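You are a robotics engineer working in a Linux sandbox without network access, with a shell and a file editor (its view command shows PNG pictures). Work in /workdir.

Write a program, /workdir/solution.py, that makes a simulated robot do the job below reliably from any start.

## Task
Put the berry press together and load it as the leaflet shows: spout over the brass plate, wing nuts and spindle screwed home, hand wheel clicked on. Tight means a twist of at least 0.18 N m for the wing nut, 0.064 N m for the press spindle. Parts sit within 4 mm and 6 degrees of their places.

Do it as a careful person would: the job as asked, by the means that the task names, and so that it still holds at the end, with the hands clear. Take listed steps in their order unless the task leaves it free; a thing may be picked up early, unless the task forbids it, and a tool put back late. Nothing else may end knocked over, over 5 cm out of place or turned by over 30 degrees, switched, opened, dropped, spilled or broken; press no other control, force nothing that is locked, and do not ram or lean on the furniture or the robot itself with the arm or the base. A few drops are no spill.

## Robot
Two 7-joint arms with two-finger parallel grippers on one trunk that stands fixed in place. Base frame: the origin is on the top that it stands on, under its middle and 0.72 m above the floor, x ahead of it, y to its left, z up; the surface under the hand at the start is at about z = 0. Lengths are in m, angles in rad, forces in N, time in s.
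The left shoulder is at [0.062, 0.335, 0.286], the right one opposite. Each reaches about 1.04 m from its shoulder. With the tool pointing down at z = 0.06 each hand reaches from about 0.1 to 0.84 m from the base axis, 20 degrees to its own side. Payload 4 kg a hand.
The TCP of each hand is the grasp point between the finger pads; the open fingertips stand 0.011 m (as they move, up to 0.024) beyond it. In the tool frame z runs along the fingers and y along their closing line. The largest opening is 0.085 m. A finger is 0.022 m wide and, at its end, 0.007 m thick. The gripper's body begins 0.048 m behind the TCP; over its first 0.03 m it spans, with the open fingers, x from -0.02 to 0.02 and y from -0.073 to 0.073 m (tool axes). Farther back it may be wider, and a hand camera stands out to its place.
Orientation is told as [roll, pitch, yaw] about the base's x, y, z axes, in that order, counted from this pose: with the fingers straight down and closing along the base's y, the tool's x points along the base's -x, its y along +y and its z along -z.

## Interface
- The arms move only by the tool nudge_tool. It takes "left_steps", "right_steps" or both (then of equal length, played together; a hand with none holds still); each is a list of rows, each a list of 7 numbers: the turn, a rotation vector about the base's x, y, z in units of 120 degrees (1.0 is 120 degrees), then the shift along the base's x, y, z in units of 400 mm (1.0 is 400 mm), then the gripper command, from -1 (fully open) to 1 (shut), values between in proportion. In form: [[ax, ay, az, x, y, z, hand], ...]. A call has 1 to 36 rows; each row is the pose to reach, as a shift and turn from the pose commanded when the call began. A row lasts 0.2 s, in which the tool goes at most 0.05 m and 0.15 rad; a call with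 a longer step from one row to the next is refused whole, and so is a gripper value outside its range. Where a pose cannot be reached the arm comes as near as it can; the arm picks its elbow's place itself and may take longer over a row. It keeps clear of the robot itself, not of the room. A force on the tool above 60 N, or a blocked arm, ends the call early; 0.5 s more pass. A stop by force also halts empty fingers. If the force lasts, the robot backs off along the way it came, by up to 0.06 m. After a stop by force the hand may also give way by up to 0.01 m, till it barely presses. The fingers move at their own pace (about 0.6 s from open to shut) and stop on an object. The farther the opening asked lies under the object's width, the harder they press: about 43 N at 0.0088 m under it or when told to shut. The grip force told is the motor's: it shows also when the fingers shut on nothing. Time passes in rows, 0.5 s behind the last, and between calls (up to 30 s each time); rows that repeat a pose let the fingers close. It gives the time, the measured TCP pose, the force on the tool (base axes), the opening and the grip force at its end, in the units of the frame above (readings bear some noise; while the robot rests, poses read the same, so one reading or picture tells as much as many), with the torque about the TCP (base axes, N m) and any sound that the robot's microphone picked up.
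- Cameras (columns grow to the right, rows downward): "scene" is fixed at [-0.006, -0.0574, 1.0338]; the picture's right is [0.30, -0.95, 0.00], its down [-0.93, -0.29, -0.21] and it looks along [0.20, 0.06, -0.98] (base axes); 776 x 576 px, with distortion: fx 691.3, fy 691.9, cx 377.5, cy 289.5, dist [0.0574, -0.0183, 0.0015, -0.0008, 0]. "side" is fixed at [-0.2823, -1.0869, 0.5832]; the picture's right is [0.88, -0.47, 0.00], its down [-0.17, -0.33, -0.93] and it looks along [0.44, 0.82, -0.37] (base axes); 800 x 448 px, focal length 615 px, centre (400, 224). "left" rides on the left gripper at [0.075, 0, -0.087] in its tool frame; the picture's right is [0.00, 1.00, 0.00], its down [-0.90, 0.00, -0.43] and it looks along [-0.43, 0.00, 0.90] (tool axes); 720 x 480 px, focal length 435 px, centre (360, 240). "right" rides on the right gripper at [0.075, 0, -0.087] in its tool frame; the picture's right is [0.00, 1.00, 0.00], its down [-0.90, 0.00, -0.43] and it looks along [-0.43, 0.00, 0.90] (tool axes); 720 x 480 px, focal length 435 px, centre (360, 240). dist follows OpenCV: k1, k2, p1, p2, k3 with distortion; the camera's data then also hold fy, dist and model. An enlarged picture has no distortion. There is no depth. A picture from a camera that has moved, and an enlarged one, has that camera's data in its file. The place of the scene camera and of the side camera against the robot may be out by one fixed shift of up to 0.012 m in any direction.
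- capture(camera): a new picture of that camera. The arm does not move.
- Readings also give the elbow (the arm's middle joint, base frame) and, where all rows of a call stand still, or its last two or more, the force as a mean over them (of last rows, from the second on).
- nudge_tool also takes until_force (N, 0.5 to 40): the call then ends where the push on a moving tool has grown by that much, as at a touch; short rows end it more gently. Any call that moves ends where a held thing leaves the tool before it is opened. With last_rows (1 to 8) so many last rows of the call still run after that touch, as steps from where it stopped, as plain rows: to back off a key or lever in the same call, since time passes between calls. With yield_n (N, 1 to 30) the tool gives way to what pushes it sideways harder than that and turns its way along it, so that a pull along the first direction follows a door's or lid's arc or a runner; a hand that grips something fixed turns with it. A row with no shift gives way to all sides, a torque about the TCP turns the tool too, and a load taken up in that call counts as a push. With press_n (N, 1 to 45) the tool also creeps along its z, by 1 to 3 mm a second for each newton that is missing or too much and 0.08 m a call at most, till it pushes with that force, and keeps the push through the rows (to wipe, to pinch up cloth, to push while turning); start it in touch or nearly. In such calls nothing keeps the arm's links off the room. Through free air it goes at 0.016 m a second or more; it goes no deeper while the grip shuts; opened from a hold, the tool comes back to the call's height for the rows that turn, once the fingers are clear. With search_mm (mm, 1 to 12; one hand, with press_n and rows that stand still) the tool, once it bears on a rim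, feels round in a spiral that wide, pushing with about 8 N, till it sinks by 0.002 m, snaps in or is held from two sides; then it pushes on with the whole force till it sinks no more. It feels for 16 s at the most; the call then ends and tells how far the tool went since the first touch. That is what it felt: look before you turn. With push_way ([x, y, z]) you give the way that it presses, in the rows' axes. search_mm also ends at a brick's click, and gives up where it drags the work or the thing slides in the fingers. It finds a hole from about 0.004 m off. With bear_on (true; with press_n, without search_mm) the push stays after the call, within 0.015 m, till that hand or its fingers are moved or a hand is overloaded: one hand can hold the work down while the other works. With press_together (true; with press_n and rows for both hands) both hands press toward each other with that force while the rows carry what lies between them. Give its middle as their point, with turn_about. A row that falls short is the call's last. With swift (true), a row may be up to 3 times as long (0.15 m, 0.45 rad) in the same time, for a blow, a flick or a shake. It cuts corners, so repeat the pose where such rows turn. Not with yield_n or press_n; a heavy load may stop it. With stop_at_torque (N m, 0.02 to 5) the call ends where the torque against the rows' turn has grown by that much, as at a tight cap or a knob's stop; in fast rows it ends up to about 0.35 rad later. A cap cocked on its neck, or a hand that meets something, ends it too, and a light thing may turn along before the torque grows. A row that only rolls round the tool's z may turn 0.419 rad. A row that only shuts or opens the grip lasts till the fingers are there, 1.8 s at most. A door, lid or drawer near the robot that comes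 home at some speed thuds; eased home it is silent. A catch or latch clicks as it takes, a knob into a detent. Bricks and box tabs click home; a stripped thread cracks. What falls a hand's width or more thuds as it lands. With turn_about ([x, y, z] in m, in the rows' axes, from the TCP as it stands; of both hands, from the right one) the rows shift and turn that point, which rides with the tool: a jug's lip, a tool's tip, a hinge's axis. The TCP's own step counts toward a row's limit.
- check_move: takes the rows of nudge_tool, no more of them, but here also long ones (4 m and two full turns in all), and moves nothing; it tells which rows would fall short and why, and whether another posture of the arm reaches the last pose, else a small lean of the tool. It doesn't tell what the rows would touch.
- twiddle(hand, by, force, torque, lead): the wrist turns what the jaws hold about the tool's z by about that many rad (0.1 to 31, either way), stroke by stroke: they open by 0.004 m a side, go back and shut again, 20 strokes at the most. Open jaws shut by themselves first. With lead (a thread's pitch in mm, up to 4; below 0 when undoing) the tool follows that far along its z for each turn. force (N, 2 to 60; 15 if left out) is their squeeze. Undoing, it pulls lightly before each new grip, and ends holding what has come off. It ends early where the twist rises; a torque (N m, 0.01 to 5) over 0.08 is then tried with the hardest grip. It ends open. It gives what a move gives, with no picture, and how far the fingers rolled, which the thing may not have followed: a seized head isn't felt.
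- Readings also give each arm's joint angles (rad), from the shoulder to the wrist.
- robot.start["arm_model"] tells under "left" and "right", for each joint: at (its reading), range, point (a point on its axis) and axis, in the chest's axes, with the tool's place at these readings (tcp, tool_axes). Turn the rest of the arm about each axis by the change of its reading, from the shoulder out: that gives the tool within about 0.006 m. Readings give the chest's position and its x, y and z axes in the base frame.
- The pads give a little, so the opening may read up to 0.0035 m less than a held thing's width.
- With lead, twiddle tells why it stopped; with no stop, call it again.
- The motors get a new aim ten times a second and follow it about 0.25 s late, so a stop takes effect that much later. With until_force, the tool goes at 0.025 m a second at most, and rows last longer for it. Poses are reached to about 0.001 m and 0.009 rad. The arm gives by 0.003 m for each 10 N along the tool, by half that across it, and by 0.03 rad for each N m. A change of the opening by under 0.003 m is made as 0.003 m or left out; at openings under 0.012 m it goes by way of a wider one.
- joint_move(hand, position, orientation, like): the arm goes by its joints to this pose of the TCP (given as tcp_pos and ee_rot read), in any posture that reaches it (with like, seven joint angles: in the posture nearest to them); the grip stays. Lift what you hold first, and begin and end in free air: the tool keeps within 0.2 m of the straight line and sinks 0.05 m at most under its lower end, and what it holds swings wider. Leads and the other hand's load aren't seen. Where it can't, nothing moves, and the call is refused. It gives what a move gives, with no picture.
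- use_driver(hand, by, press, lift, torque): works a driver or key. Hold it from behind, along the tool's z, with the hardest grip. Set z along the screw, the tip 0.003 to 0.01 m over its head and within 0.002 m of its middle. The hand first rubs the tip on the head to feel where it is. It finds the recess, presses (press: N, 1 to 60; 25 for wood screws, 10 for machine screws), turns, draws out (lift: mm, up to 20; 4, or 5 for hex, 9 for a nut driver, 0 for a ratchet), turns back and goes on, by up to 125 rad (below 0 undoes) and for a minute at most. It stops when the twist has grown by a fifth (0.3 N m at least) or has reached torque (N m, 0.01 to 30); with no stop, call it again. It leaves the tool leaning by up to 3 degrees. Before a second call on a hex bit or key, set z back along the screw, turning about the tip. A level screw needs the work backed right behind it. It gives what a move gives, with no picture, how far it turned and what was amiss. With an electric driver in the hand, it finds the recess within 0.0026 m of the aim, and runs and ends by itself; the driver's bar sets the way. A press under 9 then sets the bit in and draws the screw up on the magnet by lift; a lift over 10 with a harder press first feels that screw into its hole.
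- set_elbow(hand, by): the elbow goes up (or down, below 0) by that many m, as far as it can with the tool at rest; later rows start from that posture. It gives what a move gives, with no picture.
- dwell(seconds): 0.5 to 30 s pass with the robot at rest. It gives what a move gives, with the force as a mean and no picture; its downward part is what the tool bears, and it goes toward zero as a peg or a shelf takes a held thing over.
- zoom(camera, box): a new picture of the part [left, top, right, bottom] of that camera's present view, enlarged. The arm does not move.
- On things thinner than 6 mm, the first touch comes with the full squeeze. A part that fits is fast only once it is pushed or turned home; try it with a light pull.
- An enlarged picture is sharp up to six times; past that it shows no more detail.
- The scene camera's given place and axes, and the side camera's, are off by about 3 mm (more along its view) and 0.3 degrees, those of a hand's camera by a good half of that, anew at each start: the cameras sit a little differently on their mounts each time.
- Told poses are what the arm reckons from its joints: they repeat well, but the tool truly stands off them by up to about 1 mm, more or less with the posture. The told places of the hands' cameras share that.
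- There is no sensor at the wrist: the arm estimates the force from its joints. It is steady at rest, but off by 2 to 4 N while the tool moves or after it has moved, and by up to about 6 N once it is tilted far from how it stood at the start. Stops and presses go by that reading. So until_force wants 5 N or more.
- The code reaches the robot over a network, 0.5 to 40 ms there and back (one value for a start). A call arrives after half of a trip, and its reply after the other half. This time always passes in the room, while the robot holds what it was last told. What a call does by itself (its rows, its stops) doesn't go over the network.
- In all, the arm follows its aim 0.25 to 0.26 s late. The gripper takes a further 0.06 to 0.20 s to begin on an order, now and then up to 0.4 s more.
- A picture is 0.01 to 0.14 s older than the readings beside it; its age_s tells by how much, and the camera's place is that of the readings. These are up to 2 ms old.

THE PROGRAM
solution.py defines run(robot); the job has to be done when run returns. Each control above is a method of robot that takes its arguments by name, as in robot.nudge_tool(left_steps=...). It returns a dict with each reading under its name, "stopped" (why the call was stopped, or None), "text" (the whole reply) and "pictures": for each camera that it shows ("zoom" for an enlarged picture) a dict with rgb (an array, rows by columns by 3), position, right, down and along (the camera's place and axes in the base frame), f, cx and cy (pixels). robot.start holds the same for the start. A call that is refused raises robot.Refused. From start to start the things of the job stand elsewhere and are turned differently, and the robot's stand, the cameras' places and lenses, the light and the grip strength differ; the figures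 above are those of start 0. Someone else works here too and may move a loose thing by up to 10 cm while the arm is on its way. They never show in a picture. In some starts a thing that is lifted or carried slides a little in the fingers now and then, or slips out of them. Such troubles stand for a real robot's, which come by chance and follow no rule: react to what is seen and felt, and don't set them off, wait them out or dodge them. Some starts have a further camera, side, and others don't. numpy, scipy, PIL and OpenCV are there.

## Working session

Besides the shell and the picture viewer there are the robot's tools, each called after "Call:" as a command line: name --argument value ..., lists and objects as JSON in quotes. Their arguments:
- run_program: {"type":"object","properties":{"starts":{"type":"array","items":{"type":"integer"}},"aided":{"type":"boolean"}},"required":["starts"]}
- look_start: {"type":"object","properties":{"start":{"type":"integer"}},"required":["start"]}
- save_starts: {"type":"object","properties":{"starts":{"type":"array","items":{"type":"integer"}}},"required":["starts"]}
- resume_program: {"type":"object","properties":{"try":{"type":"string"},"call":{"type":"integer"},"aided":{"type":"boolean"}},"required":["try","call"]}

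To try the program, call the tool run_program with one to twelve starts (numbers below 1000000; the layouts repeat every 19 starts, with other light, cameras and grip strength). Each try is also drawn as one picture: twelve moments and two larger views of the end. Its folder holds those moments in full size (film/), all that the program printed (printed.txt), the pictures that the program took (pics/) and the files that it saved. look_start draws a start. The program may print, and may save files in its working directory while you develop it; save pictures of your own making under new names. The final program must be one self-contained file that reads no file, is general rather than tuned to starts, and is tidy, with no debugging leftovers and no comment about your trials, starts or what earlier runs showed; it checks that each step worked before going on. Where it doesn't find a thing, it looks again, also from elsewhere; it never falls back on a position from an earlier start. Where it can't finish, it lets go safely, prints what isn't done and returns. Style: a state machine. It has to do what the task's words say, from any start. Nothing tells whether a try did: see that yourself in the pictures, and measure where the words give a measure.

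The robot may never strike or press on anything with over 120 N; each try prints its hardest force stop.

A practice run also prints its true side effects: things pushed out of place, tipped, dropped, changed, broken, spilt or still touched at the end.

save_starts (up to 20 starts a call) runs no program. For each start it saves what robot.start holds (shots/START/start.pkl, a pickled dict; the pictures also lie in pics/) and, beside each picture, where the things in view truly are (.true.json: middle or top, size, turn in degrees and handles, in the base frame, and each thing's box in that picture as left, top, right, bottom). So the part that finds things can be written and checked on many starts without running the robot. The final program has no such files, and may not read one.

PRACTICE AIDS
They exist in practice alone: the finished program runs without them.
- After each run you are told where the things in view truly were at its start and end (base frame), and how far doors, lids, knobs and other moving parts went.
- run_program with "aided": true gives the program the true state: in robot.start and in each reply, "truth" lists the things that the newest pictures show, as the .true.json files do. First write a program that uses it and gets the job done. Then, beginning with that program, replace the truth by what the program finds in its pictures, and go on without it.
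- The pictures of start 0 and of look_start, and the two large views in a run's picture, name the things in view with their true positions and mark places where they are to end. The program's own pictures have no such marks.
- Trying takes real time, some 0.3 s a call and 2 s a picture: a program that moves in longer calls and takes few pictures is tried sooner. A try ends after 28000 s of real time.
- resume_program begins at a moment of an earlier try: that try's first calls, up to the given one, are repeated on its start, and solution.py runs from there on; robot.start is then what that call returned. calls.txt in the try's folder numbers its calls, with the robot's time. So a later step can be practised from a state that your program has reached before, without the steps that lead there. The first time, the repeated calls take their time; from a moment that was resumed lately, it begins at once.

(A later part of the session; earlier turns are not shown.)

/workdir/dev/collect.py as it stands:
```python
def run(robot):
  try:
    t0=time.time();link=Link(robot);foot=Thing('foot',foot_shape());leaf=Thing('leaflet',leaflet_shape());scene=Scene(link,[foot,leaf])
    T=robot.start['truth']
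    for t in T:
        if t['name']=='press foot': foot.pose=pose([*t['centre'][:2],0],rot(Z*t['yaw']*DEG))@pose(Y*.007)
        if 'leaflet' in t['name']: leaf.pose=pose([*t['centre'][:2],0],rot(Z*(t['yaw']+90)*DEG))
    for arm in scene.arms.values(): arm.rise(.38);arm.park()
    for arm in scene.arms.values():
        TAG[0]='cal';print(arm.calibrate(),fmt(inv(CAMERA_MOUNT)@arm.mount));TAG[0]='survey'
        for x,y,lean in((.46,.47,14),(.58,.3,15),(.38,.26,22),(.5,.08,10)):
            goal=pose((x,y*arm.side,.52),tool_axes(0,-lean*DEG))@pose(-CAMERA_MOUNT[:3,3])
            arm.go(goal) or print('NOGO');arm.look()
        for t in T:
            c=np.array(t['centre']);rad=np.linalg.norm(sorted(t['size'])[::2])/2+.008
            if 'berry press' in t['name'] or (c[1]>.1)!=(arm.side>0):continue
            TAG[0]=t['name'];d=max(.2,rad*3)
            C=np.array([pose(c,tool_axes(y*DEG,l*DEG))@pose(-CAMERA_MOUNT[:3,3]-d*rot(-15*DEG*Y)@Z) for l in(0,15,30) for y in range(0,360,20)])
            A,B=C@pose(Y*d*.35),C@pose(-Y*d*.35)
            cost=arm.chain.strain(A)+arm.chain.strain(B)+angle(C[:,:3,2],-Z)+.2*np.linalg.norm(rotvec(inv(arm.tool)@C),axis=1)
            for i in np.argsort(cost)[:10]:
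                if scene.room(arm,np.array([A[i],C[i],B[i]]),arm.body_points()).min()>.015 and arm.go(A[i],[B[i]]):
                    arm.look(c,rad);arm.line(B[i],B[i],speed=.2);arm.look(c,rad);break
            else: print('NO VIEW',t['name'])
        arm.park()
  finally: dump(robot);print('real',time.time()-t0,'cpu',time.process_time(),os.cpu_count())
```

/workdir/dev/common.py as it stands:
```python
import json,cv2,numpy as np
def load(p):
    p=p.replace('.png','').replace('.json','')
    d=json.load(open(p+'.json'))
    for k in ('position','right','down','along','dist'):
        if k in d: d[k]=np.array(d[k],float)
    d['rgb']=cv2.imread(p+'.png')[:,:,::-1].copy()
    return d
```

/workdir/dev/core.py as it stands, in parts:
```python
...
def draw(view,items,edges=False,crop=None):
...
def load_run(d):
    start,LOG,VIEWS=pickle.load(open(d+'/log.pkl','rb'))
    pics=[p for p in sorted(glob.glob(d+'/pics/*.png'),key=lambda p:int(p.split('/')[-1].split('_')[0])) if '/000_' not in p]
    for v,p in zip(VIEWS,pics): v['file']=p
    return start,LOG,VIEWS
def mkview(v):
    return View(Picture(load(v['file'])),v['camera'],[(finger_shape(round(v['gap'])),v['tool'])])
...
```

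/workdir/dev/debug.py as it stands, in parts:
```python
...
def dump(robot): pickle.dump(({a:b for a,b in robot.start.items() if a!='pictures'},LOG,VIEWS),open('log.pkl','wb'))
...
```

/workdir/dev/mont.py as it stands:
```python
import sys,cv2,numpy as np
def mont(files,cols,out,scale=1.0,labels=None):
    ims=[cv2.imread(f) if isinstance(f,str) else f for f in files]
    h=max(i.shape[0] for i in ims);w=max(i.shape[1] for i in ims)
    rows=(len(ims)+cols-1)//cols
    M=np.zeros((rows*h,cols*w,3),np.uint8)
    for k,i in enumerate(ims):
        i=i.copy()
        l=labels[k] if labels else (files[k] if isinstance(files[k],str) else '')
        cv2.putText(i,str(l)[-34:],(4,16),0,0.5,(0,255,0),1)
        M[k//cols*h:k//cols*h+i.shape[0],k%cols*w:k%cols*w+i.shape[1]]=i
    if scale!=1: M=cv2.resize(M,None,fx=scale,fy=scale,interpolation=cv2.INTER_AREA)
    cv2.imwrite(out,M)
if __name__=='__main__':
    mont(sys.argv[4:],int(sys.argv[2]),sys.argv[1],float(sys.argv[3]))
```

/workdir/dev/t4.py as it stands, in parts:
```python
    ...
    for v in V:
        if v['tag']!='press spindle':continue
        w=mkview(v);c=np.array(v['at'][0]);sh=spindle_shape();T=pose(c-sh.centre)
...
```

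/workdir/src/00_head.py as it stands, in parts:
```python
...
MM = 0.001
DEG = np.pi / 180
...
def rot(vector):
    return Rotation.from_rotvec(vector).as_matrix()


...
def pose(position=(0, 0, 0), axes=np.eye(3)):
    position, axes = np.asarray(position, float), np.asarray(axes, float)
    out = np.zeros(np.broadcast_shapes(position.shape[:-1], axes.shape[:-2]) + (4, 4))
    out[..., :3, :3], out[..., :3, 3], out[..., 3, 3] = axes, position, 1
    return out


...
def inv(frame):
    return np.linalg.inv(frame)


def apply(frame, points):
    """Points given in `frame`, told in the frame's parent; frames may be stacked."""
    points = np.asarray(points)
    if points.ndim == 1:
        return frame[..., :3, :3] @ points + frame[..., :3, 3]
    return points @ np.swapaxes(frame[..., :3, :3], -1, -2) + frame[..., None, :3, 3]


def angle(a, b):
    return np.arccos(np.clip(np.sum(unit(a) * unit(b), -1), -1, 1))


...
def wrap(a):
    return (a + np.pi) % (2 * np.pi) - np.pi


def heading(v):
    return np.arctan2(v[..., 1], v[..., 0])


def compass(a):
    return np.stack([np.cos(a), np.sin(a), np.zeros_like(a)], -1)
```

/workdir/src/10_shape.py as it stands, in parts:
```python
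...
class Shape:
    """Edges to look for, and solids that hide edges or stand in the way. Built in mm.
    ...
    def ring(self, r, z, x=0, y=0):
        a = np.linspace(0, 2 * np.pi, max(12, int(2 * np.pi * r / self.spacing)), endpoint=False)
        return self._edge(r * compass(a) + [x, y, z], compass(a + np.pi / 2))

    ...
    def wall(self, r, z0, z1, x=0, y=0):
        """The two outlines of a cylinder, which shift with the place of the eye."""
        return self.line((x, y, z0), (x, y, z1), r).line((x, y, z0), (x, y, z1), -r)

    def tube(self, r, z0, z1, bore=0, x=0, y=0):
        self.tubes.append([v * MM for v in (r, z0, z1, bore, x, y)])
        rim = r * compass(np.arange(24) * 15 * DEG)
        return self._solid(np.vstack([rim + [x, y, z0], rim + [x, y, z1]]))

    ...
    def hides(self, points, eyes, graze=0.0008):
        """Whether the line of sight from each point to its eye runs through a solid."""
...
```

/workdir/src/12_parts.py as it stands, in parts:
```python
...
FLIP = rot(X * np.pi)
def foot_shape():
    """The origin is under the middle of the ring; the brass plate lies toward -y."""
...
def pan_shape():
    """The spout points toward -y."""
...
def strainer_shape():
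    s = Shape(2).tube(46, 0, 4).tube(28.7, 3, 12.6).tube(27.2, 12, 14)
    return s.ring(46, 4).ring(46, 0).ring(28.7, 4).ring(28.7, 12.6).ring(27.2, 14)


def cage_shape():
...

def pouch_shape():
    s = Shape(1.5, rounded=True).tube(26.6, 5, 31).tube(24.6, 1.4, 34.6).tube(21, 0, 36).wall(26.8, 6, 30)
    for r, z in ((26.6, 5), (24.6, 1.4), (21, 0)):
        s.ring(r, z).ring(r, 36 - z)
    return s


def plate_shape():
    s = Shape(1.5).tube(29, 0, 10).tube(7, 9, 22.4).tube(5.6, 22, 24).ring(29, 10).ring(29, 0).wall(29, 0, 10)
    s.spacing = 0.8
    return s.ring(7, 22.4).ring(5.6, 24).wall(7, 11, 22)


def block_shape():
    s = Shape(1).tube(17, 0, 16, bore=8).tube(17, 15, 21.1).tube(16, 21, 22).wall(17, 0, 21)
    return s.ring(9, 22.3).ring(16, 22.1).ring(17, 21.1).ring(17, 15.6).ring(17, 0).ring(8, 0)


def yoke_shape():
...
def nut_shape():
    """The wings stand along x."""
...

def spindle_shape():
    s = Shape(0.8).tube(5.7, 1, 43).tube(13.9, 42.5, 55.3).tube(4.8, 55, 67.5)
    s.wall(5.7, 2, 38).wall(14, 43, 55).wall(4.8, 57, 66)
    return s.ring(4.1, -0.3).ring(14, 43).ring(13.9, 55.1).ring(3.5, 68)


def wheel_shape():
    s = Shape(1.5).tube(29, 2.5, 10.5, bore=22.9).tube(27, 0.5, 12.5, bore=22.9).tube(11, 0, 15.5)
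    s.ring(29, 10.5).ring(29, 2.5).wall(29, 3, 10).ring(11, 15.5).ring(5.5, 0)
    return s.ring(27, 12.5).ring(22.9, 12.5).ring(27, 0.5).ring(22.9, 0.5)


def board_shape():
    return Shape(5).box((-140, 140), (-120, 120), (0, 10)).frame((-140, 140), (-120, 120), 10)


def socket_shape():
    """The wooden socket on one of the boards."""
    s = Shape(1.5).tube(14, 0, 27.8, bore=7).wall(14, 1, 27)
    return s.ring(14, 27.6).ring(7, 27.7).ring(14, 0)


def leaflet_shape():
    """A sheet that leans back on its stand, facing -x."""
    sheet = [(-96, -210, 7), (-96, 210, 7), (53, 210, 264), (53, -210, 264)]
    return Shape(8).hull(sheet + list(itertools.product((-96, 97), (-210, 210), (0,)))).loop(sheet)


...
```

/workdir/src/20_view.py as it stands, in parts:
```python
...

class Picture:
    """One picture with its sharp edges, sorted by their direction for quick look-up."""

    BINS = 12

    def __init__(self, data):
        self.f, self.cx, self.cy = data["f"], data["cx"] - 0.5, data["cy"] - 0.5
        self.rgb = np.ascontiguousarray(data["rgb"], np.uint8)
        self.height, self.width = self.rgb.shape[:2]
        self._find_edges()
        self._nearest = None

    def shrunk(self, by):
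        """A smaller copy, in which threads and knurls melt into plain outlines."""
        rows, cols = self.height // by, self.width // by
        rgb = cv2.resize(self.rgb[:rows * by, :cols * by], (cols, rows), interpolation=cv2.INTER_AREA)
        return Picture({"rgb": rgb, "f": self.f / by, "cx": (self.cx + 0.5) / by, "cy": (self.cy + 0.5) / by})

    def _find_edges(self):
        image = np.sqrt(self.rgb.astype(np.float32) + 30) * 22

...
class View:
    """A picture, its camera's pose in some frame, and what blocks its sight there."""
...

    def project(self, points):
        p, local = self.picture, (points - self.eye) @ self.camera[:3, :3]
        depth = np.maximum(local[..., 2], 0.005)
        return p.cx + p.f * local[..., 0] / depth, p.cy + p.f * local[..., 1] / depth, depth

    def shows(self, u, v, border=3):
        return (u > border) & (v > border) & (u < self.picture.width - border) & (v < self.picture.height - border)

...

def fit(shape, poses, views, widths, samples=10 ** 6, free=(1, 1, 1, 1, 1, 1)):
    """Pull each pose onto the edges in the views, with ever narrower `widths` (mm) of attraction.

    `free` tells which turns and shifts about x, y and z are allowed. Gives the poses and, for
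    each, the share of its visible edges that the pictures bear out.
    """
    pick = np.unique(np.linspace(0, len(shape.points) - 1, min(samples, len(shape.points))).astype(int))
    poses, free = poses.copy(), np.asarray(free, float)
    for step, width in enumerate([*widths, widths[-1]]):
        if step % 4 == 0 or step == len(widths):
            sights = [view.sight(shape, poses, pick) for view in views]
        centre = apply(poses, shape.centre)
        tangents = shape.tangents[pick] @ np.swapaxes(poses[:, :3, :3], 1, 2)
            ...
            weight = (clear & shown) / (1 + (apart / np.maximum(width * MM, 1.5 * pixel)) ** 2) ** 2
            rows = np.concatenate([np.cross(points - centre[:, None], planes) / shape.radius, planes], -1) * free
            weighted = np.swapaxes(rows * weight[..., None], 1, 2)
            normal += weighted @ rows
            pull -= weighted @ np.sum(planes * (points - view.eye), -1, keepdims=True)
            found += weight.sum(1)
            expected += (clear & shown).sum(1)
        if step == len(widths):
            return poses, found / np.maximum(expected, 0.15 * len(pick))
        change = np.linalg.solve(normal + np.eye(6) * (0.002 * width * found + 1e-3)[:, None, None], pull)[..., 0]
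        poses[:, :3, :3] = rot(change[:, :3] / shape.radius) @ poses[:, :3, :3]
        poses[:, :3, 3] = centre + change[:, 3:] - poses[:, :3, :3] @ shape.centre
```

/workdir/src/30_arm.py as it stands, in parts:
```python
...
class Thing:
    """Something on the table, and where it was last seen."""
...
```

```bash
cd /workdir && python - <<'EOF'
s=open('src/20_view.py').read()
s=s.replace('''        self._nearest = None

    def shrunk(self, by):
        """A smaller copy, in which threads and knurls melt into plain outlines."""
        rows, cols = self.height // by, self.width // by
        rgb = cv2.resize(self.rgb[:rows * by, :cols * by], (cols, rows), interpolation=cv2.INTER_AREA)
''','''        self._nearest = None

    def shrunk(self, by, hue_only=False):
        """A smaller copy, in which threads and knurls melt into plain outlines."""
        rows, cols = self.height // by, self.width // by
        rgb = cv2.resize(self.rgb[:rows * by, :cols * by], (cols, rows), interpolation=cv2.INTER_AREA)
        if hue_only:
            soft = cv2.GaussianBlur(rgb.astype(np.float32), (0, 0), 0.7) + 8
            rgb = np.minimum(128 * soft / soft.mean(2, keepdims=True), 255)
''')
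s=s.replace('''    def project(self, points):
''','''    def coarser(self, at, grain, hue_only=False):
        """The same view with pixels of about `grain` mm at the point `at`."""
        by = int(np.clip(round(grain * MM * self.picture.f / np.linalg.norm(at - self.eye)), 1, 6))
        return View(self.picture.shrunk(by, hue_only), self.camera, self.blockers) if by > 1 or hue_only else self

    def project(self, points):
''')
s=s.replace('''Gives the poses and, for
    each, the share of its visible edges that the pictures bear out.''','''Gives the poses, the best
    first, and for each the share of its visible edges that the pictures bear out.''')
s=s.replace('''            return poses, found / np.maximum(expected, 0.15 * len(pick))
''','''            shares = found / np.maximum(expected, 0.15 * len(pick))
            order = np.argsort(-shares * found ** 0.5)
            return poses[order], shares[order]
''')
s=s.replace("free=(1, 1, 1, 1, 1, 1)","free=ANY_WAY").replace('''class Picture:''','''ANY_WAY, SHIFT_ONLY, ON_TABLE, IN_FINGERS = (1, 1, 1, 1, 1, 1), (0, 0, 0, 1, 1, 1), (0, 0, 1, 1, 1, 0), (0, 1, 0, 1, 1, 1)


class Picture:''',1)
s=s.rstrip()+'''


def refine(thing, starts, views, reach=6, free=ANY_WAY):
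    """The pose that suits the views best, and its share; sought within about `reach` mm of the starts."""
    shape, random = thing.shape, np.random.default_rng(0)
    at = apply(starts[0], shape.centre)
    coarse = [view.coarser(at, thing.grain, hue_only) for view in views for hue_only in {False, thing.by_hue}]
    poses, _ = fit(shape, starts, coarse, np.geomspace(reach, 1, 8), 90, free)
    for spread in (1, 0.6, 0.3):
        best = np.repeat(poses[:6], 10, 0)
        jolt = random.normal(0, min(reach, 3) * spread * MM, (len(best), 6)) * free
        jolt[::10] = 0
        shaken = pose(best[:, :3, 3] + jolt[:, 3:], rot(jolt[:, :3] / shape.radius) @ best[:, :3, :3])
        poses, _ = fit(shape, shaken, coarse, np.geomspace(4 * spread, 0.6, 8), 180, free)
    poses, shares = fit(shape, poses[:4], coarse if thing.by_hue else views, (0.6, 0.5, 0.4, 0.4, 0.4), free=free)
    return poses[0], shares[0]


'''
open('src/20_view.py','w').write(s)
s=open('src/00_head.py').read()
s=s.rstrip()+'''


def attitudes(tilts, step, yaws=(0,)):
    """Axes tilted by each of `tilts` toward all sides, `step` apart, each turned by each of `yaws`; in degrees."""
    return np.array([rot(compass(side) * tilt * DEG) @ rot(yaw * DEG * Z) for tilt in tilts for yaw in yaws
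                     for side in np.linspace(0, 2 * np.pi, max(1, round(360 * np.sin(tilt * DEG) / step)), False)])


'''
open('src/00_head.py','w').write(s)
EOF
cat > dev/t3.py <<'EOF'
from core import *
SH={'press foot':foot_shape(),'juice pan':pan_shape(),'strainer plate':strainer_shape(),'slatted cage':cage_shape(),'berry pouch':pouch_shape(),'press plate':plate_shape(),'thrust block':block_shape(),'press yoke':yoke_shape(),'wing nut':nut_shape(),'press spindle':spindle_shape(),'hand wheel':wheel_shape()}
orient=attitudes
OR={'press foot':orient([0],30,range(0,360,15)),'juice pan':orient([0],30,range(0,360,10)),'press yoke':orient([0],30,range(0,180,10)),
'wing nut':orient([0,30,60,90,120,150,180],35,range(0,180,30)),'press spindle':orient([0,70,90,105],20,[0])}
rng=np.random.default_rng(0);res=[]
for d in sys.argv[1:]:
    start,LOG,V=load_run(d)
    V=[v for v in V if v['tag'] in SH]
    for a,b in zip(V[::2],V[1::2]):
        n=a['tag'];sh=SH[n];c=np.array(a['at'][0]);t=[t for t in start['truth'] if t['name']==n and np.allclose(t['centre'],c)][0]
        t0=time.time();views=[mkview(a),mkview(b)]
        th=Thing(n,sh);th.grain={'press spindle':.7,'berry pouch':.8,'slatted cage':.5}.get(n,.3);th.by_hue=n in('press spindle','berry pouch')
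        R=OR.get(n,orient([0,15,30,90,165,180],18,[0]))
        k=max(1,150//len(R));R=np.repeat(R,k,0)
        c0=c+rng.normal(0,.003,3)
        P=pose(c0+rng.normal(0,.002,(len(R),3))-R@sh.centre,R)
        T,s=refine(th,P,views)
        e=(apply(T,sh.centre)-c)/MM
        res.append(dict(n=n,d=d,T=T,s=s,e=e,et=e@a['tool'][:3,:3],dt=angle(T[:3,2],Z)/DEG-t.get('tilt',0),tilt=t.get('tilt',0),a=a,b=b,time=time.time()-t0,yaw=wrap(heading(T[:3,0])-t['yaw']*DEG)/DEG))
pickle.dump(res,open('/tmp/res.pkl','wb'))
for n in SH:
    r=[x for x in res if x['n']==n];E=np.array([x['e'] for x in r]);m=np.median(E,0)
    print(f"{n:15s} s {min(x['s'] for x in r):.2f}-{max(x['s'] for x in r):.2f} med {m.round(1)} tool {np.median([x['et'] for x in r],0).round(1)} sd {E.std(0).round(1)} dt {np.round([x['dt'] for x in r],1)} t {r[0]['time']:.1f}")
    if n in('press foot','juice pan'):print('   yaw',np.round([x['yaw'] for x in r],1))
    for x in r:
        if np.abs(x['e']-m).max()>1.8: print('     OUT',x['d'],x['e'].round(1),round(x['s'],2))
EOF
cd dev && python t3.py ../runs/006_* ../runs/007_*
```

```text
press foot      s 0.60-0.70 med [-0.2  0.4 -1.4] tool [-0.3 -0.3  1.4] sd [0.4 0.8 0.7] dt [0.3 0.3 0.2 0.2 0.1 0.4 0.3 0.1 0.2 0.2 0.4 0.2] t 0.4
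   yaw [ 0.6  0.4  0.  -0.  -0.2  0.4  0.1  0.3 -0.5  0.1 -0.2 -0.4]
     OUT ../runs/007_start20 [-0.5 -1.5 -2.7] 0.6
juice pan       s 0.67-0.75 med [ 0.1 -0.2 -0.4] tool [0.2 0.1 0.4] sd [0.3 0.5 0.3] dt [0.2 0.1 0.1 0.2 0.2 0.1 0.6 0.3 0.2 0.3] t 0.4
   yaw [ 0.3  0.5 -0.3 -0.1 -0.  -0.4 -0.5 -0.4 -0.3  0.4]
strainer plate  s 0.53-0.72 med [-0.  -0.3  0. ] tool [ 0.1  0.2 -0.1] sd [0.5 0.6 0.3] dt [-0.8 -0.6  0.2  0.5 -0.4  0.5  0.3 -0.6  0.6 -0.2] t 0.4
slatted cage    s 0.58-0.72 med [ 0.3 -0.1 -0.5] tool [ 0.4 -0.1  0.4] sd [0.6 0.5 0.3] dt [  0.1 161.8  -0.3 152.  179.9   0.2 156.5 160.3 158.3 155.7] t 0.4
berry pouch     s 0.62-0.70 med [-0.5 -0.3 -1.5] tool [-0.1 -0.1  1.7] sd [0.5 0.7 0.6] dt [126.4   2.1   5.9 173.7   4.2   4.7   3.5   4.5 176.5 143.5] t 0.5
press plate     s 0.60-0.77 med [-0.1  0.1 -0.2] tool [-0.1  0.1  0.1] sd [0.3 0.4 0.6] dt [0.5 0.5 0.3 0.2 0.2 0.2 0.1 0.4 0.2 0.3] t 0.4
thrust block    s 0.66-0.89 med [ 0.2  0.3 -0. ] tool [ 0.2 -0.1 -0.1] sd [0.2 0.6 0.4] dt [ 0.2 -0.4  0.7  0.4  0.4  0.3  0.4  0.5  0.2  0.4] t 0.4
press yoke      s 0.57-0.77 med [ 0.   0.  -0.4] tool [ 0.2 -0.   0.4] sd [0.5 0.5 0.7] dt [0.7 1.1 0.5 0.8 0.9 1.8 0.5 1.5 0.5 0.2] t 0.4
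wing nut        s 0.66-0.83 med [ 0.3 -0.2 -0.5] tool [0.4 0.1 0.5] sd [0.4 0.7 0.4] dt [ 0.2  0.7  0.7  0.9  0.5  0.3  0.6  0.4  0.3  0.2  0.8  0.1 -0.1  0.5  1.1  0.4 -0.6  0.4  0.4  0.3] t 0.5
press spindle   s 0.36-0.49 med [-0.5 -0.5  0.1] tool [-0.5  0.4 -0.1] sd [1. 1. 1.] dt [ 3.8  2.1  1.8  1.3 -3.3 -0.8 -0.4 -1.2 -1.4 -2. ] t 0.5
     OUT ../runs/006_start7 [-0.3  1.9  0.9] 0.42
     OUT ../runs/007_start25 [ 1.6 -0.8 -2.1] 0.41
     OUT ../runs/007_start29 [ 1.3 -0.4 -0.2] 0.39
     OUT ../runs/007_start30 [-1.   1.5 -1.2] 0.42
hand wheel      s 0.58-0.89 med [ 0.1  0.1 -1.7] tool [ 0.2 -0.1  1.7] sd [0.3 0.4 0.4] dt [ 0.2  0.1  0.3  0.2  0.2  0.1  0.5 -0.3  0.5  0.8] t 0.4
```

```bash
cd /workdir/dev && cat > t5.py <<'EOF'
from core import *
res=pickle.load(open('/tmp/res.pkl','rb'));ims=[];lab=[]
for n,sh,k in(('press spindle',spindle_shape(),10),('berry pouch',pouch_shape(),2)):
    for x in [x for x in res if x['n']==n][-k:]:
        for v in (x['a'],x['b']): ims.append(draw(mkview(v),[(sh,x['T'])],crop=300));lab.append(x['d'][-7:]+f" {x['s']:.2f}")
mont(ims,6,'/workdir/view/a.png',labels=lab)
st=load_run(res[0]['d'])[0]
for t in st['truth']: print(t['name'],t['centre'],t['size'])
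EOF
python t5.py
```

```text
press foot [0.298, -0.034, 0.07] [0.172, 0.134, 0.139]
juice pan [0.364, 0.184, 0.022] [0.102, 0.127, 0.024]
strainer plate [0.209, 0.131, 0.015] [0.092, 0.092, 0.014]
slatted cage [0.215, 0.292, 0.04] [0.073, 0.073, 0.06]
berry pouch [0.214, -0.212, 0.025] [0.054, 0.054, 0.036]
press plate [0.168, -0.3, 0.012] [0.058, 0.058, 0.024]
thrust block [0.244, -0.31, 0.021] [0.034, 0.034, 0.022]
press yoke [0.392, -0.249, 0.019] [0.168, 0.028, 0.018]
wing nut [0.313, -0.422, 0.02] [0.036, 0.016, 0.019]
wing nut [0.392, -0.19, 0.01] [0.036, 0.016, 0.019]
press spindle [0.476, -0.336, 0.017] [0.028, 0.028, 0.069]
hand wheel [0.486, 0.251, 0.019] [0.058, 0.058, 0.017]
right berry press parts board [0.344, -0.315, 0.019] [0.24, 0.28, 0.038]
berry press leaflet [0.623, -0.021, 0.133] [0.42, 0.193, 0.265]
left berry press parts board [0.355, 0.239, 0.005] [0.24, 0.28, 0.01]
```

View /workdir/view/a.png

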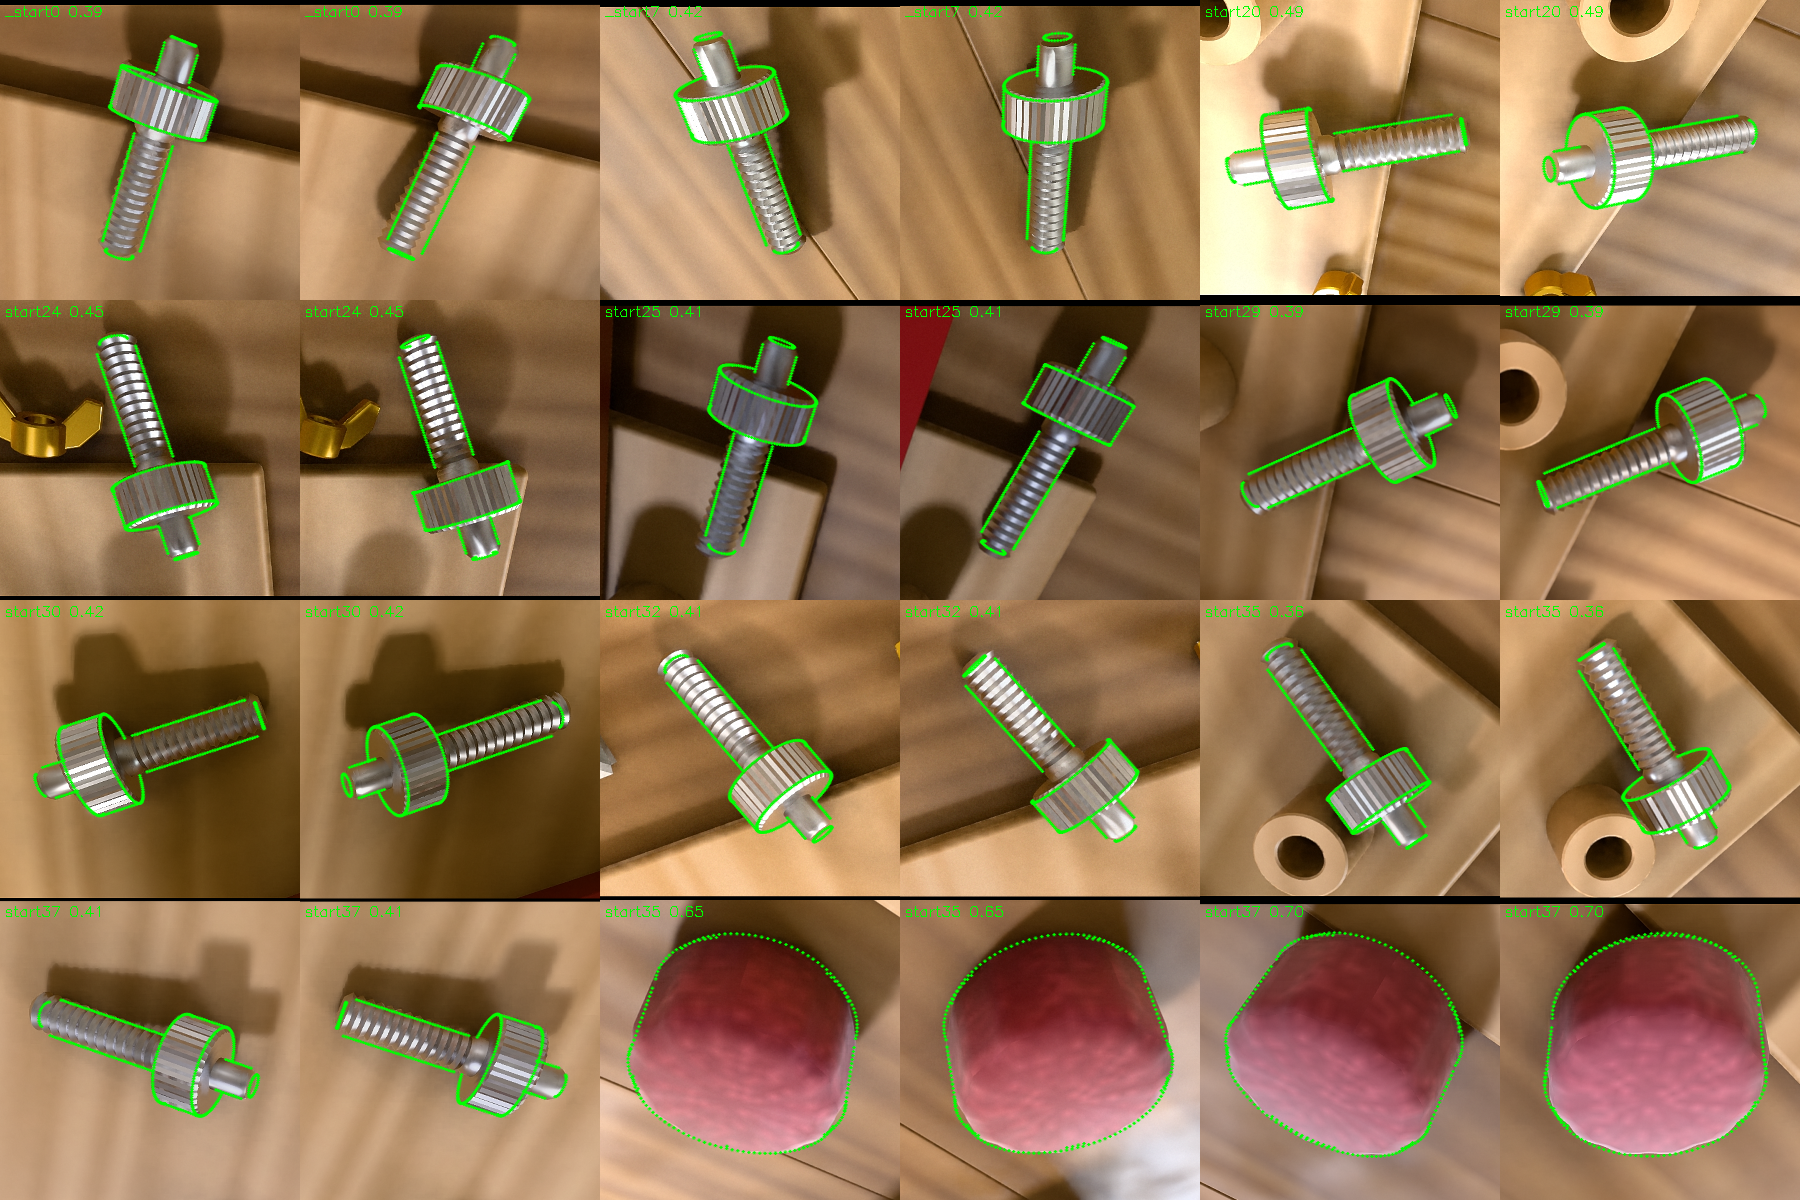

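```bash
cd /workdir/dev && cat > t6.py <<'EOF'
from core import *
res=pickle.load(open('/tmp/res.pkl','rb'))
def sp(p):
    s = Shape(0.8).tube(p[0], 1, 43).tube(p[1]-.1, p[2], p[3]).tube(p[4], 55, p[8]-.5)
    s.wall(p[0], 2, 38).wall(p[1], 43, 55).wall(p[4], 57, 66)
    return s.ring(p[5], p[6]).ring(p[9], p[2]).ring(p[9], p[3]).ring(p[7], p[8])
def po(p):
    s = Shape(1.5, rounded=True)
    prof=[(p[0],p[1]),(p[2],p[3]),(p[4],p[5]),(p[6],p[7])]
    for r,z in prof: s.tube(r,z,36-z).ring(r,z).ring(r,36-z)
    return s.wall(p[0],p[1],36-p[1])
n,mk,p,grain=[('press spindle',sp,[4.8,13.5,43,55.1,4.5,4.1,0,3.5,68,13.9],.7),('berry pouch',po,[27,11,26,5,24,2,20,0],.8)][int(sys.argv[1])]
D=[]
for x in res:
    if x['n']!=n:continue
    c=np.array(x['a']['at'][0]);bias=np.mean([y['e'] for y in res if y['d']==x['d'] and y['n'] in('press plate','thrust block','wing nut','press yoke')],0)
    T=x['T'].copy()
    if n=='berry pouch' and T[2,2]<0: T=T@pose(Z*.036,FLIP)
    D.append((T,c+bias*MM,x['tilt'],[mkview(v).coarser(c,grain,h) for v in(x['a'],x['b']) for h in(0,1)]))
def ev(p,show=False):
    sh=mk(p);rng=np.random.default_rng(0);E=[];S=[];cz=Z*(.0345 if n=='press spindle' else .018)
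    for T,c,tilt,views in D:
        P=T@pose(cz)@pose(rng.normal(0,.001,(8,3)),rot(rng.normal(0,.04,(8,3))))@pose(-cz)
        P,s=fit(sh,P,views,(2,1.5,1,1,.7,.6,.5,.5),200)
        E.append(np.r_[(apply(P[0],cz)-c)/MM,(angle(P[0][:3,2],Z)/DEG-tilt)/2]);S.append(s[0])
    E=np.array(E)
    if show: print(np.round(p,1),'score',np.mean(S).round(3),'mean',E.mean(0).round(2),'rms',np.sqrt((E**2).mean(0)).round(2),flush=True)
    return np.mean(S)-.08*np.sqrt((E**2).mean())
p=np.array(p,float);best=ev(p,True)
for step in(.6,.4,.3):
    for i in range(len(p)):
        for sg in(1,-1):
            q=p.copy();q[i]+=sg*step;v=ev(q)
            if v>best: best,p=v,q;break
    ev(p,True)
EOF
export OMP_NUM_THREADS=1; (timeout 500 python t6.py 0 > /tmp/o0 &  timeout 500 python t6.py 1 > /tmp/o1; wait); cat /tmp/o0 /tmp/o1
```

```text
[ 4.8 13.5 43.  55.1  4.5  4.1  0.   3.5 68.  13.9] score 0.435 mean [ 0.09 -0.04  0.9   0.19] rms [1.03 1.38 1.3  1.01]
[ 4.2 14.1 43.6 55.7  4.5  4.7  0.6  3.5 68.  13.9] score 0.461 mean [ 0.01 -0.05  0.95  0.41] rms [0.69 0.97 1.04 0.57]
[ 4.6 14.1 43.6 56.1  4.9  4.7  1.   3.5 68.  13.5] score 0.47 mean [ 0.1  -0.02  0.79  0.51] rms [0.6  0.91 0.95 0.78]
[ 4.6 13.8 43.3 56.4  4.9  4.4  0.7  3.2 68.  13.5] score 0.501 mean [ 0.05 -0.06  0.83  0.55] rms [0.67 0.93 1.01 0.81]
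[27. 11. 26.  5. 24.  2. 20.  0.] score 0.692 mean [-0.08  0.13 -0.46  0.65] rms [0.4  0.4  0.83 1.21]
[27.  10.4 26.   5.  24.6  2.  20.  -0.6] score 0.722 mean [-0.21  0.09 -0.4   0.61] rms [0.43 0.38 0.62 0.77]
[26.6 10.  26.   5.4 24.6  2.  20.  -0.6] score 0.733 mean [-0.12  0.13 -0.27  0.7 ] rms [0.37 0.39 0.54 0.76]
[26.6 10.  26.   5.4 24.6  2.  20.  -0.6] score 0.733 mean [-0.12  0.13 -0.27  0.7 ] rms [0.37 0.39 0.54 0.76]
```

```bash
cd /workdir && python - <<'EOF'
s=open('src/12_parts.py').read()
a=s.index('def pouch_shape');b=s.index('def plate_shape')
s=s[:a]+'''def pouch_shape():
    s = Shape(1.5, rounded=True).wall(26.7, 10, 26)
    for r, z in ((26.7, 10), (26, 5.4), (24.6, 2), (20, -0.5)):
        s.tube(r, z, 36 - z).ring(r, z).ring(r, 36 - z)
    return s


'''+s[b:]
a=s.index('def spindle_shape');b=s.index('def wheel_shape')
s=s[:a]+'''def spindle_shape():
    """The thread looks thinner than it is, as its flanks mirror what lies behind."""
    s = Shape(0.8).tube(4.6, 0.7, 44).tube(13.6, 43.3, 56.2).tube(4.9, 55, 67.5).tube(3.2, 67, 68.2)
    s.wall(4.6, 2, 38).wall(13.8, 44, 55).wall(4.9, 57, 66)
    return s.ring(4.4, 0.7).ring(13.6, 43.3).ring(13.6, 56.2).ring(3.2, 68.2)


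'''+s[b:]
open('src/12_parts.py','w').write(s)
EOF
cd dev && python - <<'EOF'
from core import *
fs=[]
for d in sorted(glob.glob('../runs/007_*')):
    V=[v for v in load_run(d)[2] if v['tag']=='survey'];fs+=[V[2]['file'],V[6]['file']]
mont(fs,4,'/workdir/view/a.png',0.68)
EOF
```

```text
(no output)
```

View /workdir/view/a.png

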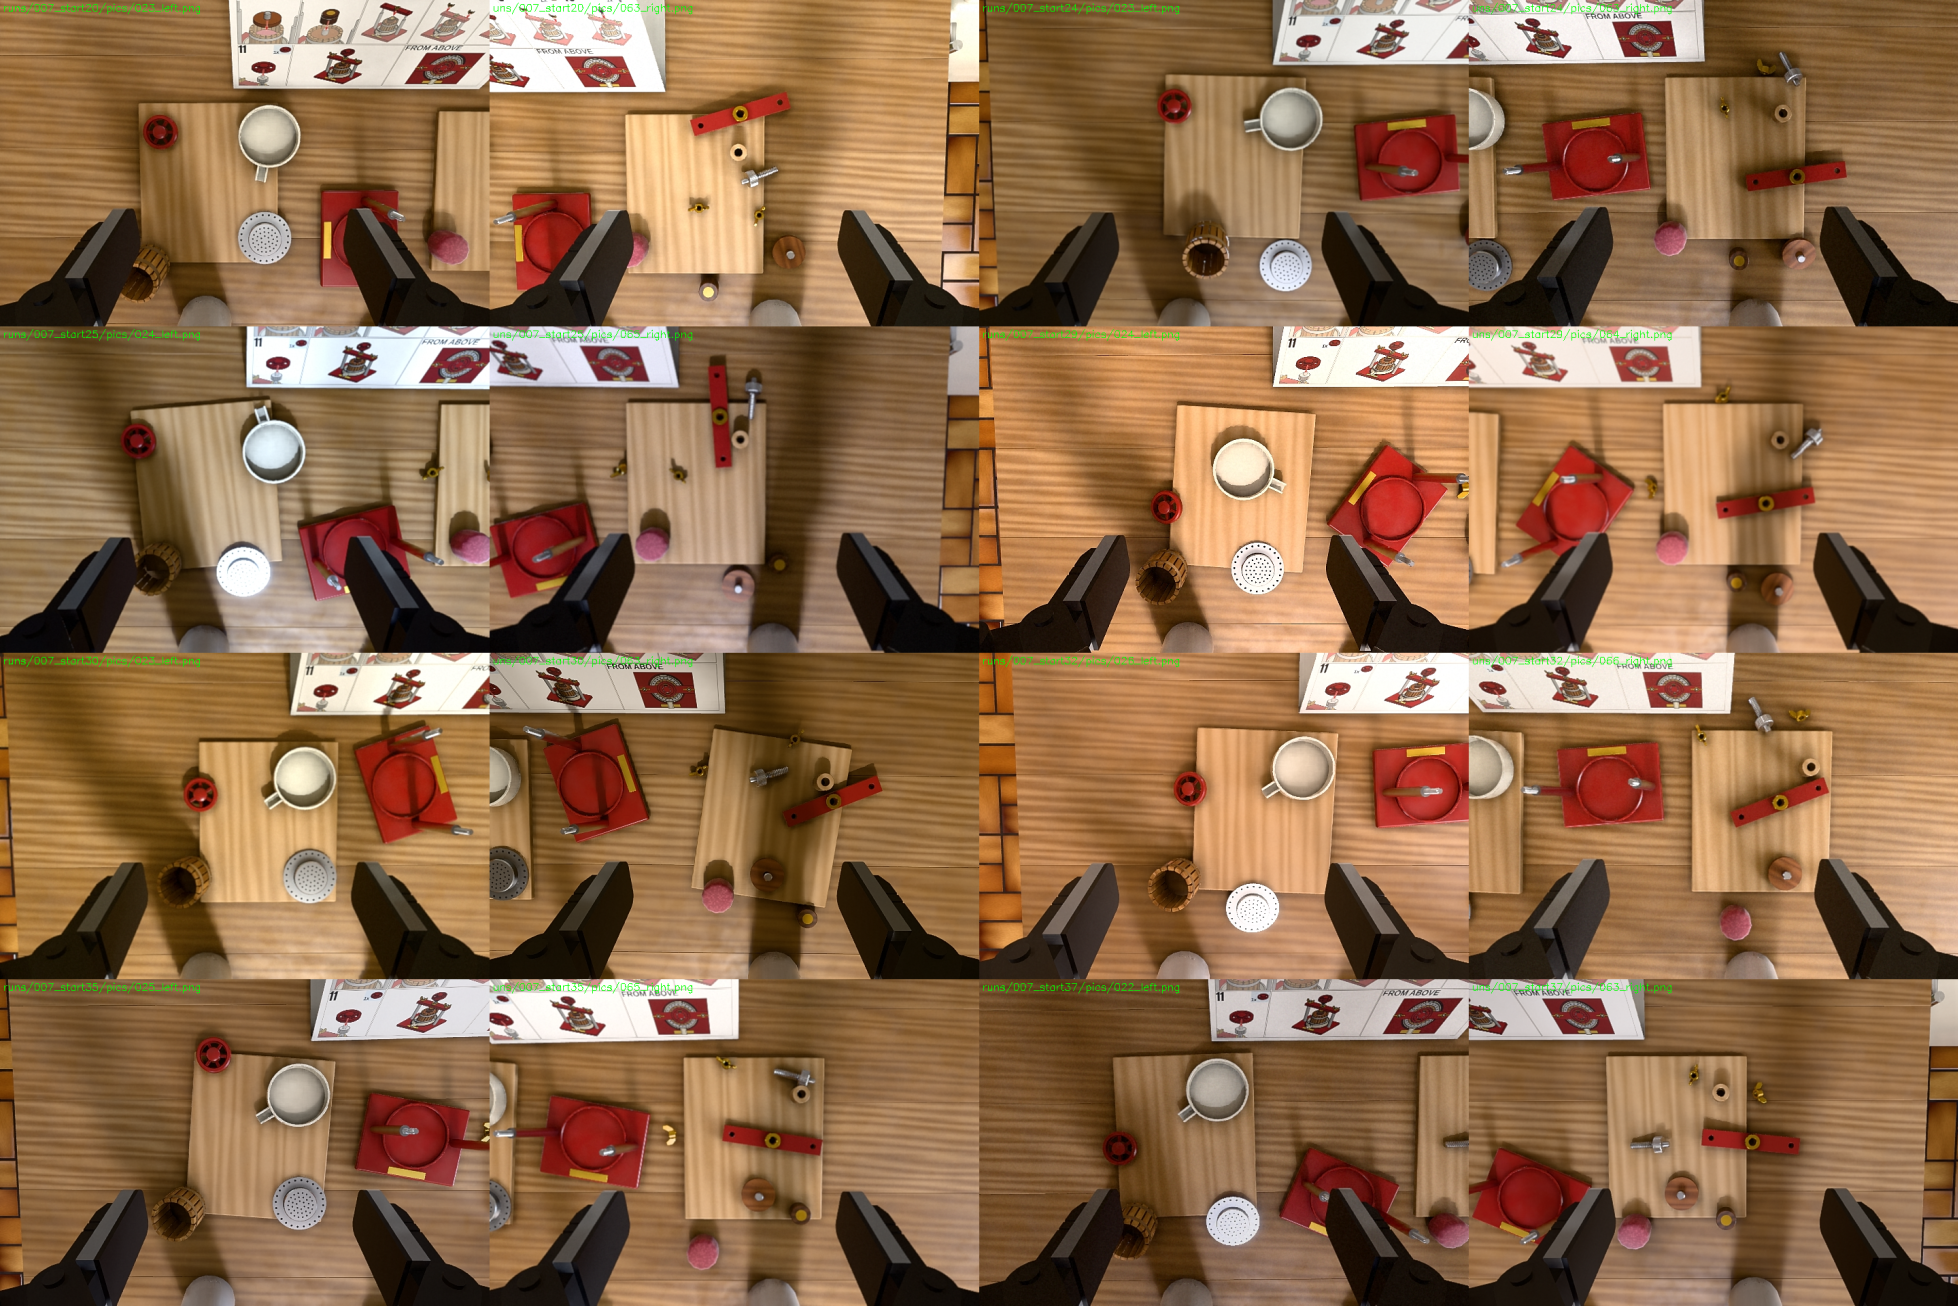

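```bash
cd /workdir/dev && cat > t7.py <<'EOF'
from core import *
res=pickle.load(open('/tmp/res.pkl','rb'))
SH={'press foot':foot_shape(),'juice pan':pan_shape(),'strainer plate':strainer_shape(),'slatted cage':cage_shape(),'berry pouch':pouch_shape(),'press plate':plate_shape(),'thrust block':block_shape(),'press yoke':yoke_shape(),'wing nut':nut_shape(),'press spindle':spindle_shape(),'hand wheel':wheel_shape(),'leaflet':leaflet_shape(),'socket':socket_shape(),'board':board_shape()}
S={n:[] for n in [*SH,'table']}
cells=np.stack(np.meshgrid(np.arange(.12,.7,.003),np.arange(-.55,.55,.003),[0.0],indexing='ij'),-1).reshape(-1,3)
for d in sorted({x['d'] for x in res}):
    st,L,V=load_run(d);items=[(x['n'],x['T']) for x in res if x['d']==d]
    for t in st['truth']:
        T=pose([*t['centre'][:2],0],rot(Z*(t['yaw']+90)*DEG))
        if 'leaflet' in t['name']: items.insert(0,('leaflet',T))
        if 'right berry' in t['name']: items.append(('socket',T@pose((.075,-.075,.01))))
        if 'board' in t['name']: items.append(('board',T))
    for v in V:
        if v['tag']!='survey':continue
        w=mkview(v);u,vv,_=w.project(cells);ok=w.shows(u,vv);C=cells[ok];u=u[ok];vv=vv[ok]
        lg=np.log(cv2.GaussianBlur(w.picture.rgb.astype(np.float32),(0,0),.8)+10)[vv.round().astype(int),u.round().astype(int)]
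        F=np.c_[lg[:,0]-lg[:,1],lg[:,1]-lg[:,2],lg[:,:2].mean(1)]
        left=~w.blockers[0][0].hides(apply(inv(v['tool']),C)[None],apply(inv(v['tool']),w.eye)[None])[0]
        F-=np.median(F[left],0)
        for n,T in items:
            h=SH[n].hides(apply(inv(T),C)[None],apply(inv(T),w.eye)[None])[0]&left;left&=~h;S[n].append(F[h])
        S['table'].append(F[left][::10])
S={n:np.vstack(v) for n,v in S.items()};pickle.dump(S,open('/tmp/S.pkl','wb'))
ims=[]
for n,F in S.items():
    print(f'{n:15s}',len(F),*[np.percentile(F[:,i],[10,30,50,70,90]).round(2) for i in range(3)])
    h=[np.histogram2d(F[:,i],F[:,1],(200,200),[r,(-1,1.5)])[0] for i,r in((0,(-.6,1.4)),(2,(-2,1)))]
    im=cv2.applyColorMap(np.vstack([(np.sqrt(x/x.max())*255)[::-1] for x in h]).astype(np.uint8),cv2.COLORMAP_JET)
    im[140,::3]=im[267,::3]=im[::3,80]=255;im[:,0]=im[200]=0;ims.append(im)
mont(ims,8,'/workdir/view/a.png',labels=list(S))
EOF
python t7.py
```

```text
press foot      147869 [0.17 0.61 0.86 1.01 1.19] [-0.35 -0.27 -0.19 -0.08  0.22] [-0.95 -0.66 -0.52 -0.39 -0.11]
juice pan       56943 [-0.25 -0.23 -0.21 -0.19 -0.15] [-0.3  -0.26 -0.23 -0.2  -0.11] [-0.3   0.03  0.29  0.4   0.51]
strainer plate  28722 [-0.3  -0.27 -0.25 -0.23 -0.18] [-0.44 -0.37 -0.34 -0.32 -0.25] [-0.37  0.03  0.29  0.46  0.65]
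slatted cage    26861 [0.04 0.12 0.17 0.22 0.29] [0.09 0.33 0.52 0.68 0.87] [-1.35 -0.9  -0.62 -0.41 -0.15]
berry pouch     14336 [0.16 0.29 0.37 0.5  0.74] [-0.49 -0.45 -0.4  -0.31 -0.1 ] [-0.86 -0.61 -0.23 -0.03  0.14]
press plate     13179 [-0.03  0.07  0.14  0.22  0.29] [-0.25 -0.12  0.03  0.36  0.7 ] [-0.89 -0.59 -0.31 -0.08  0.11]
thrust block    5041 [-0.1   0.01  0.11  0.22  0.31] [-0.22  0.06  0.39  0.62  0.97] [-1.41 -1.03 -0.69 -0.29  0.13]
press yoke      27463 [0.23 0.65 0.87 1.01 1.15] [-0.3  -0.21 -0.11  0.09  0.7 ] [-1.06 -0.76 -0.59 -0.46 -0.26]
wing nut        3847 [-0.04  0.02  0.05  0.1   0.18] [0.29 0.67 0.9  1.11 1.38] [-0.67 -0.41 -0.27 -0.14  0.09]
press spindle   4933 [-0.25 -0.22 -0.18 -0.13 -0.03] [-0.35 -0.31 -0.27 -0.2  -0.01] [-0.52 -0.3  -0.15  0.    0.25]
hand wheel      8525 [0.51 0.82 0.96 1.05 1.25] [-0.26 -0.14 -0.03  0.09  0.32] [-1.28 -0.88 -0.7  -0.55 -0.36]
leaflet         323973 [-0.27 -0.25 -0.23 -0.21  0.11] [-0.37 -0.33 -0.3  -0.28 -0.22] [-0.33  0.22  0.43  0.52  0.63]
socket          4169 [-0.06 -0.04 -0.01  0.09  0.18] [-0.06 -0.01  0.04  0.28  0.67] [-0.96 -0.45 -0.08  0.14  0.29]
board           602792 [-0.08 -0.05 -0.04 -0.02  0.04] [-0.11 -0.06 -0.02  0.03  0.21] [-0.29  0.09  0.22  0.28  0.36]
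table           149123 [-0.05 -0.01  0.02  0.04  0.09] [-0.11 -0.    0.07  0.14  0.31] [-0.43 -0.17 -0.06  0.04  0.17]
```

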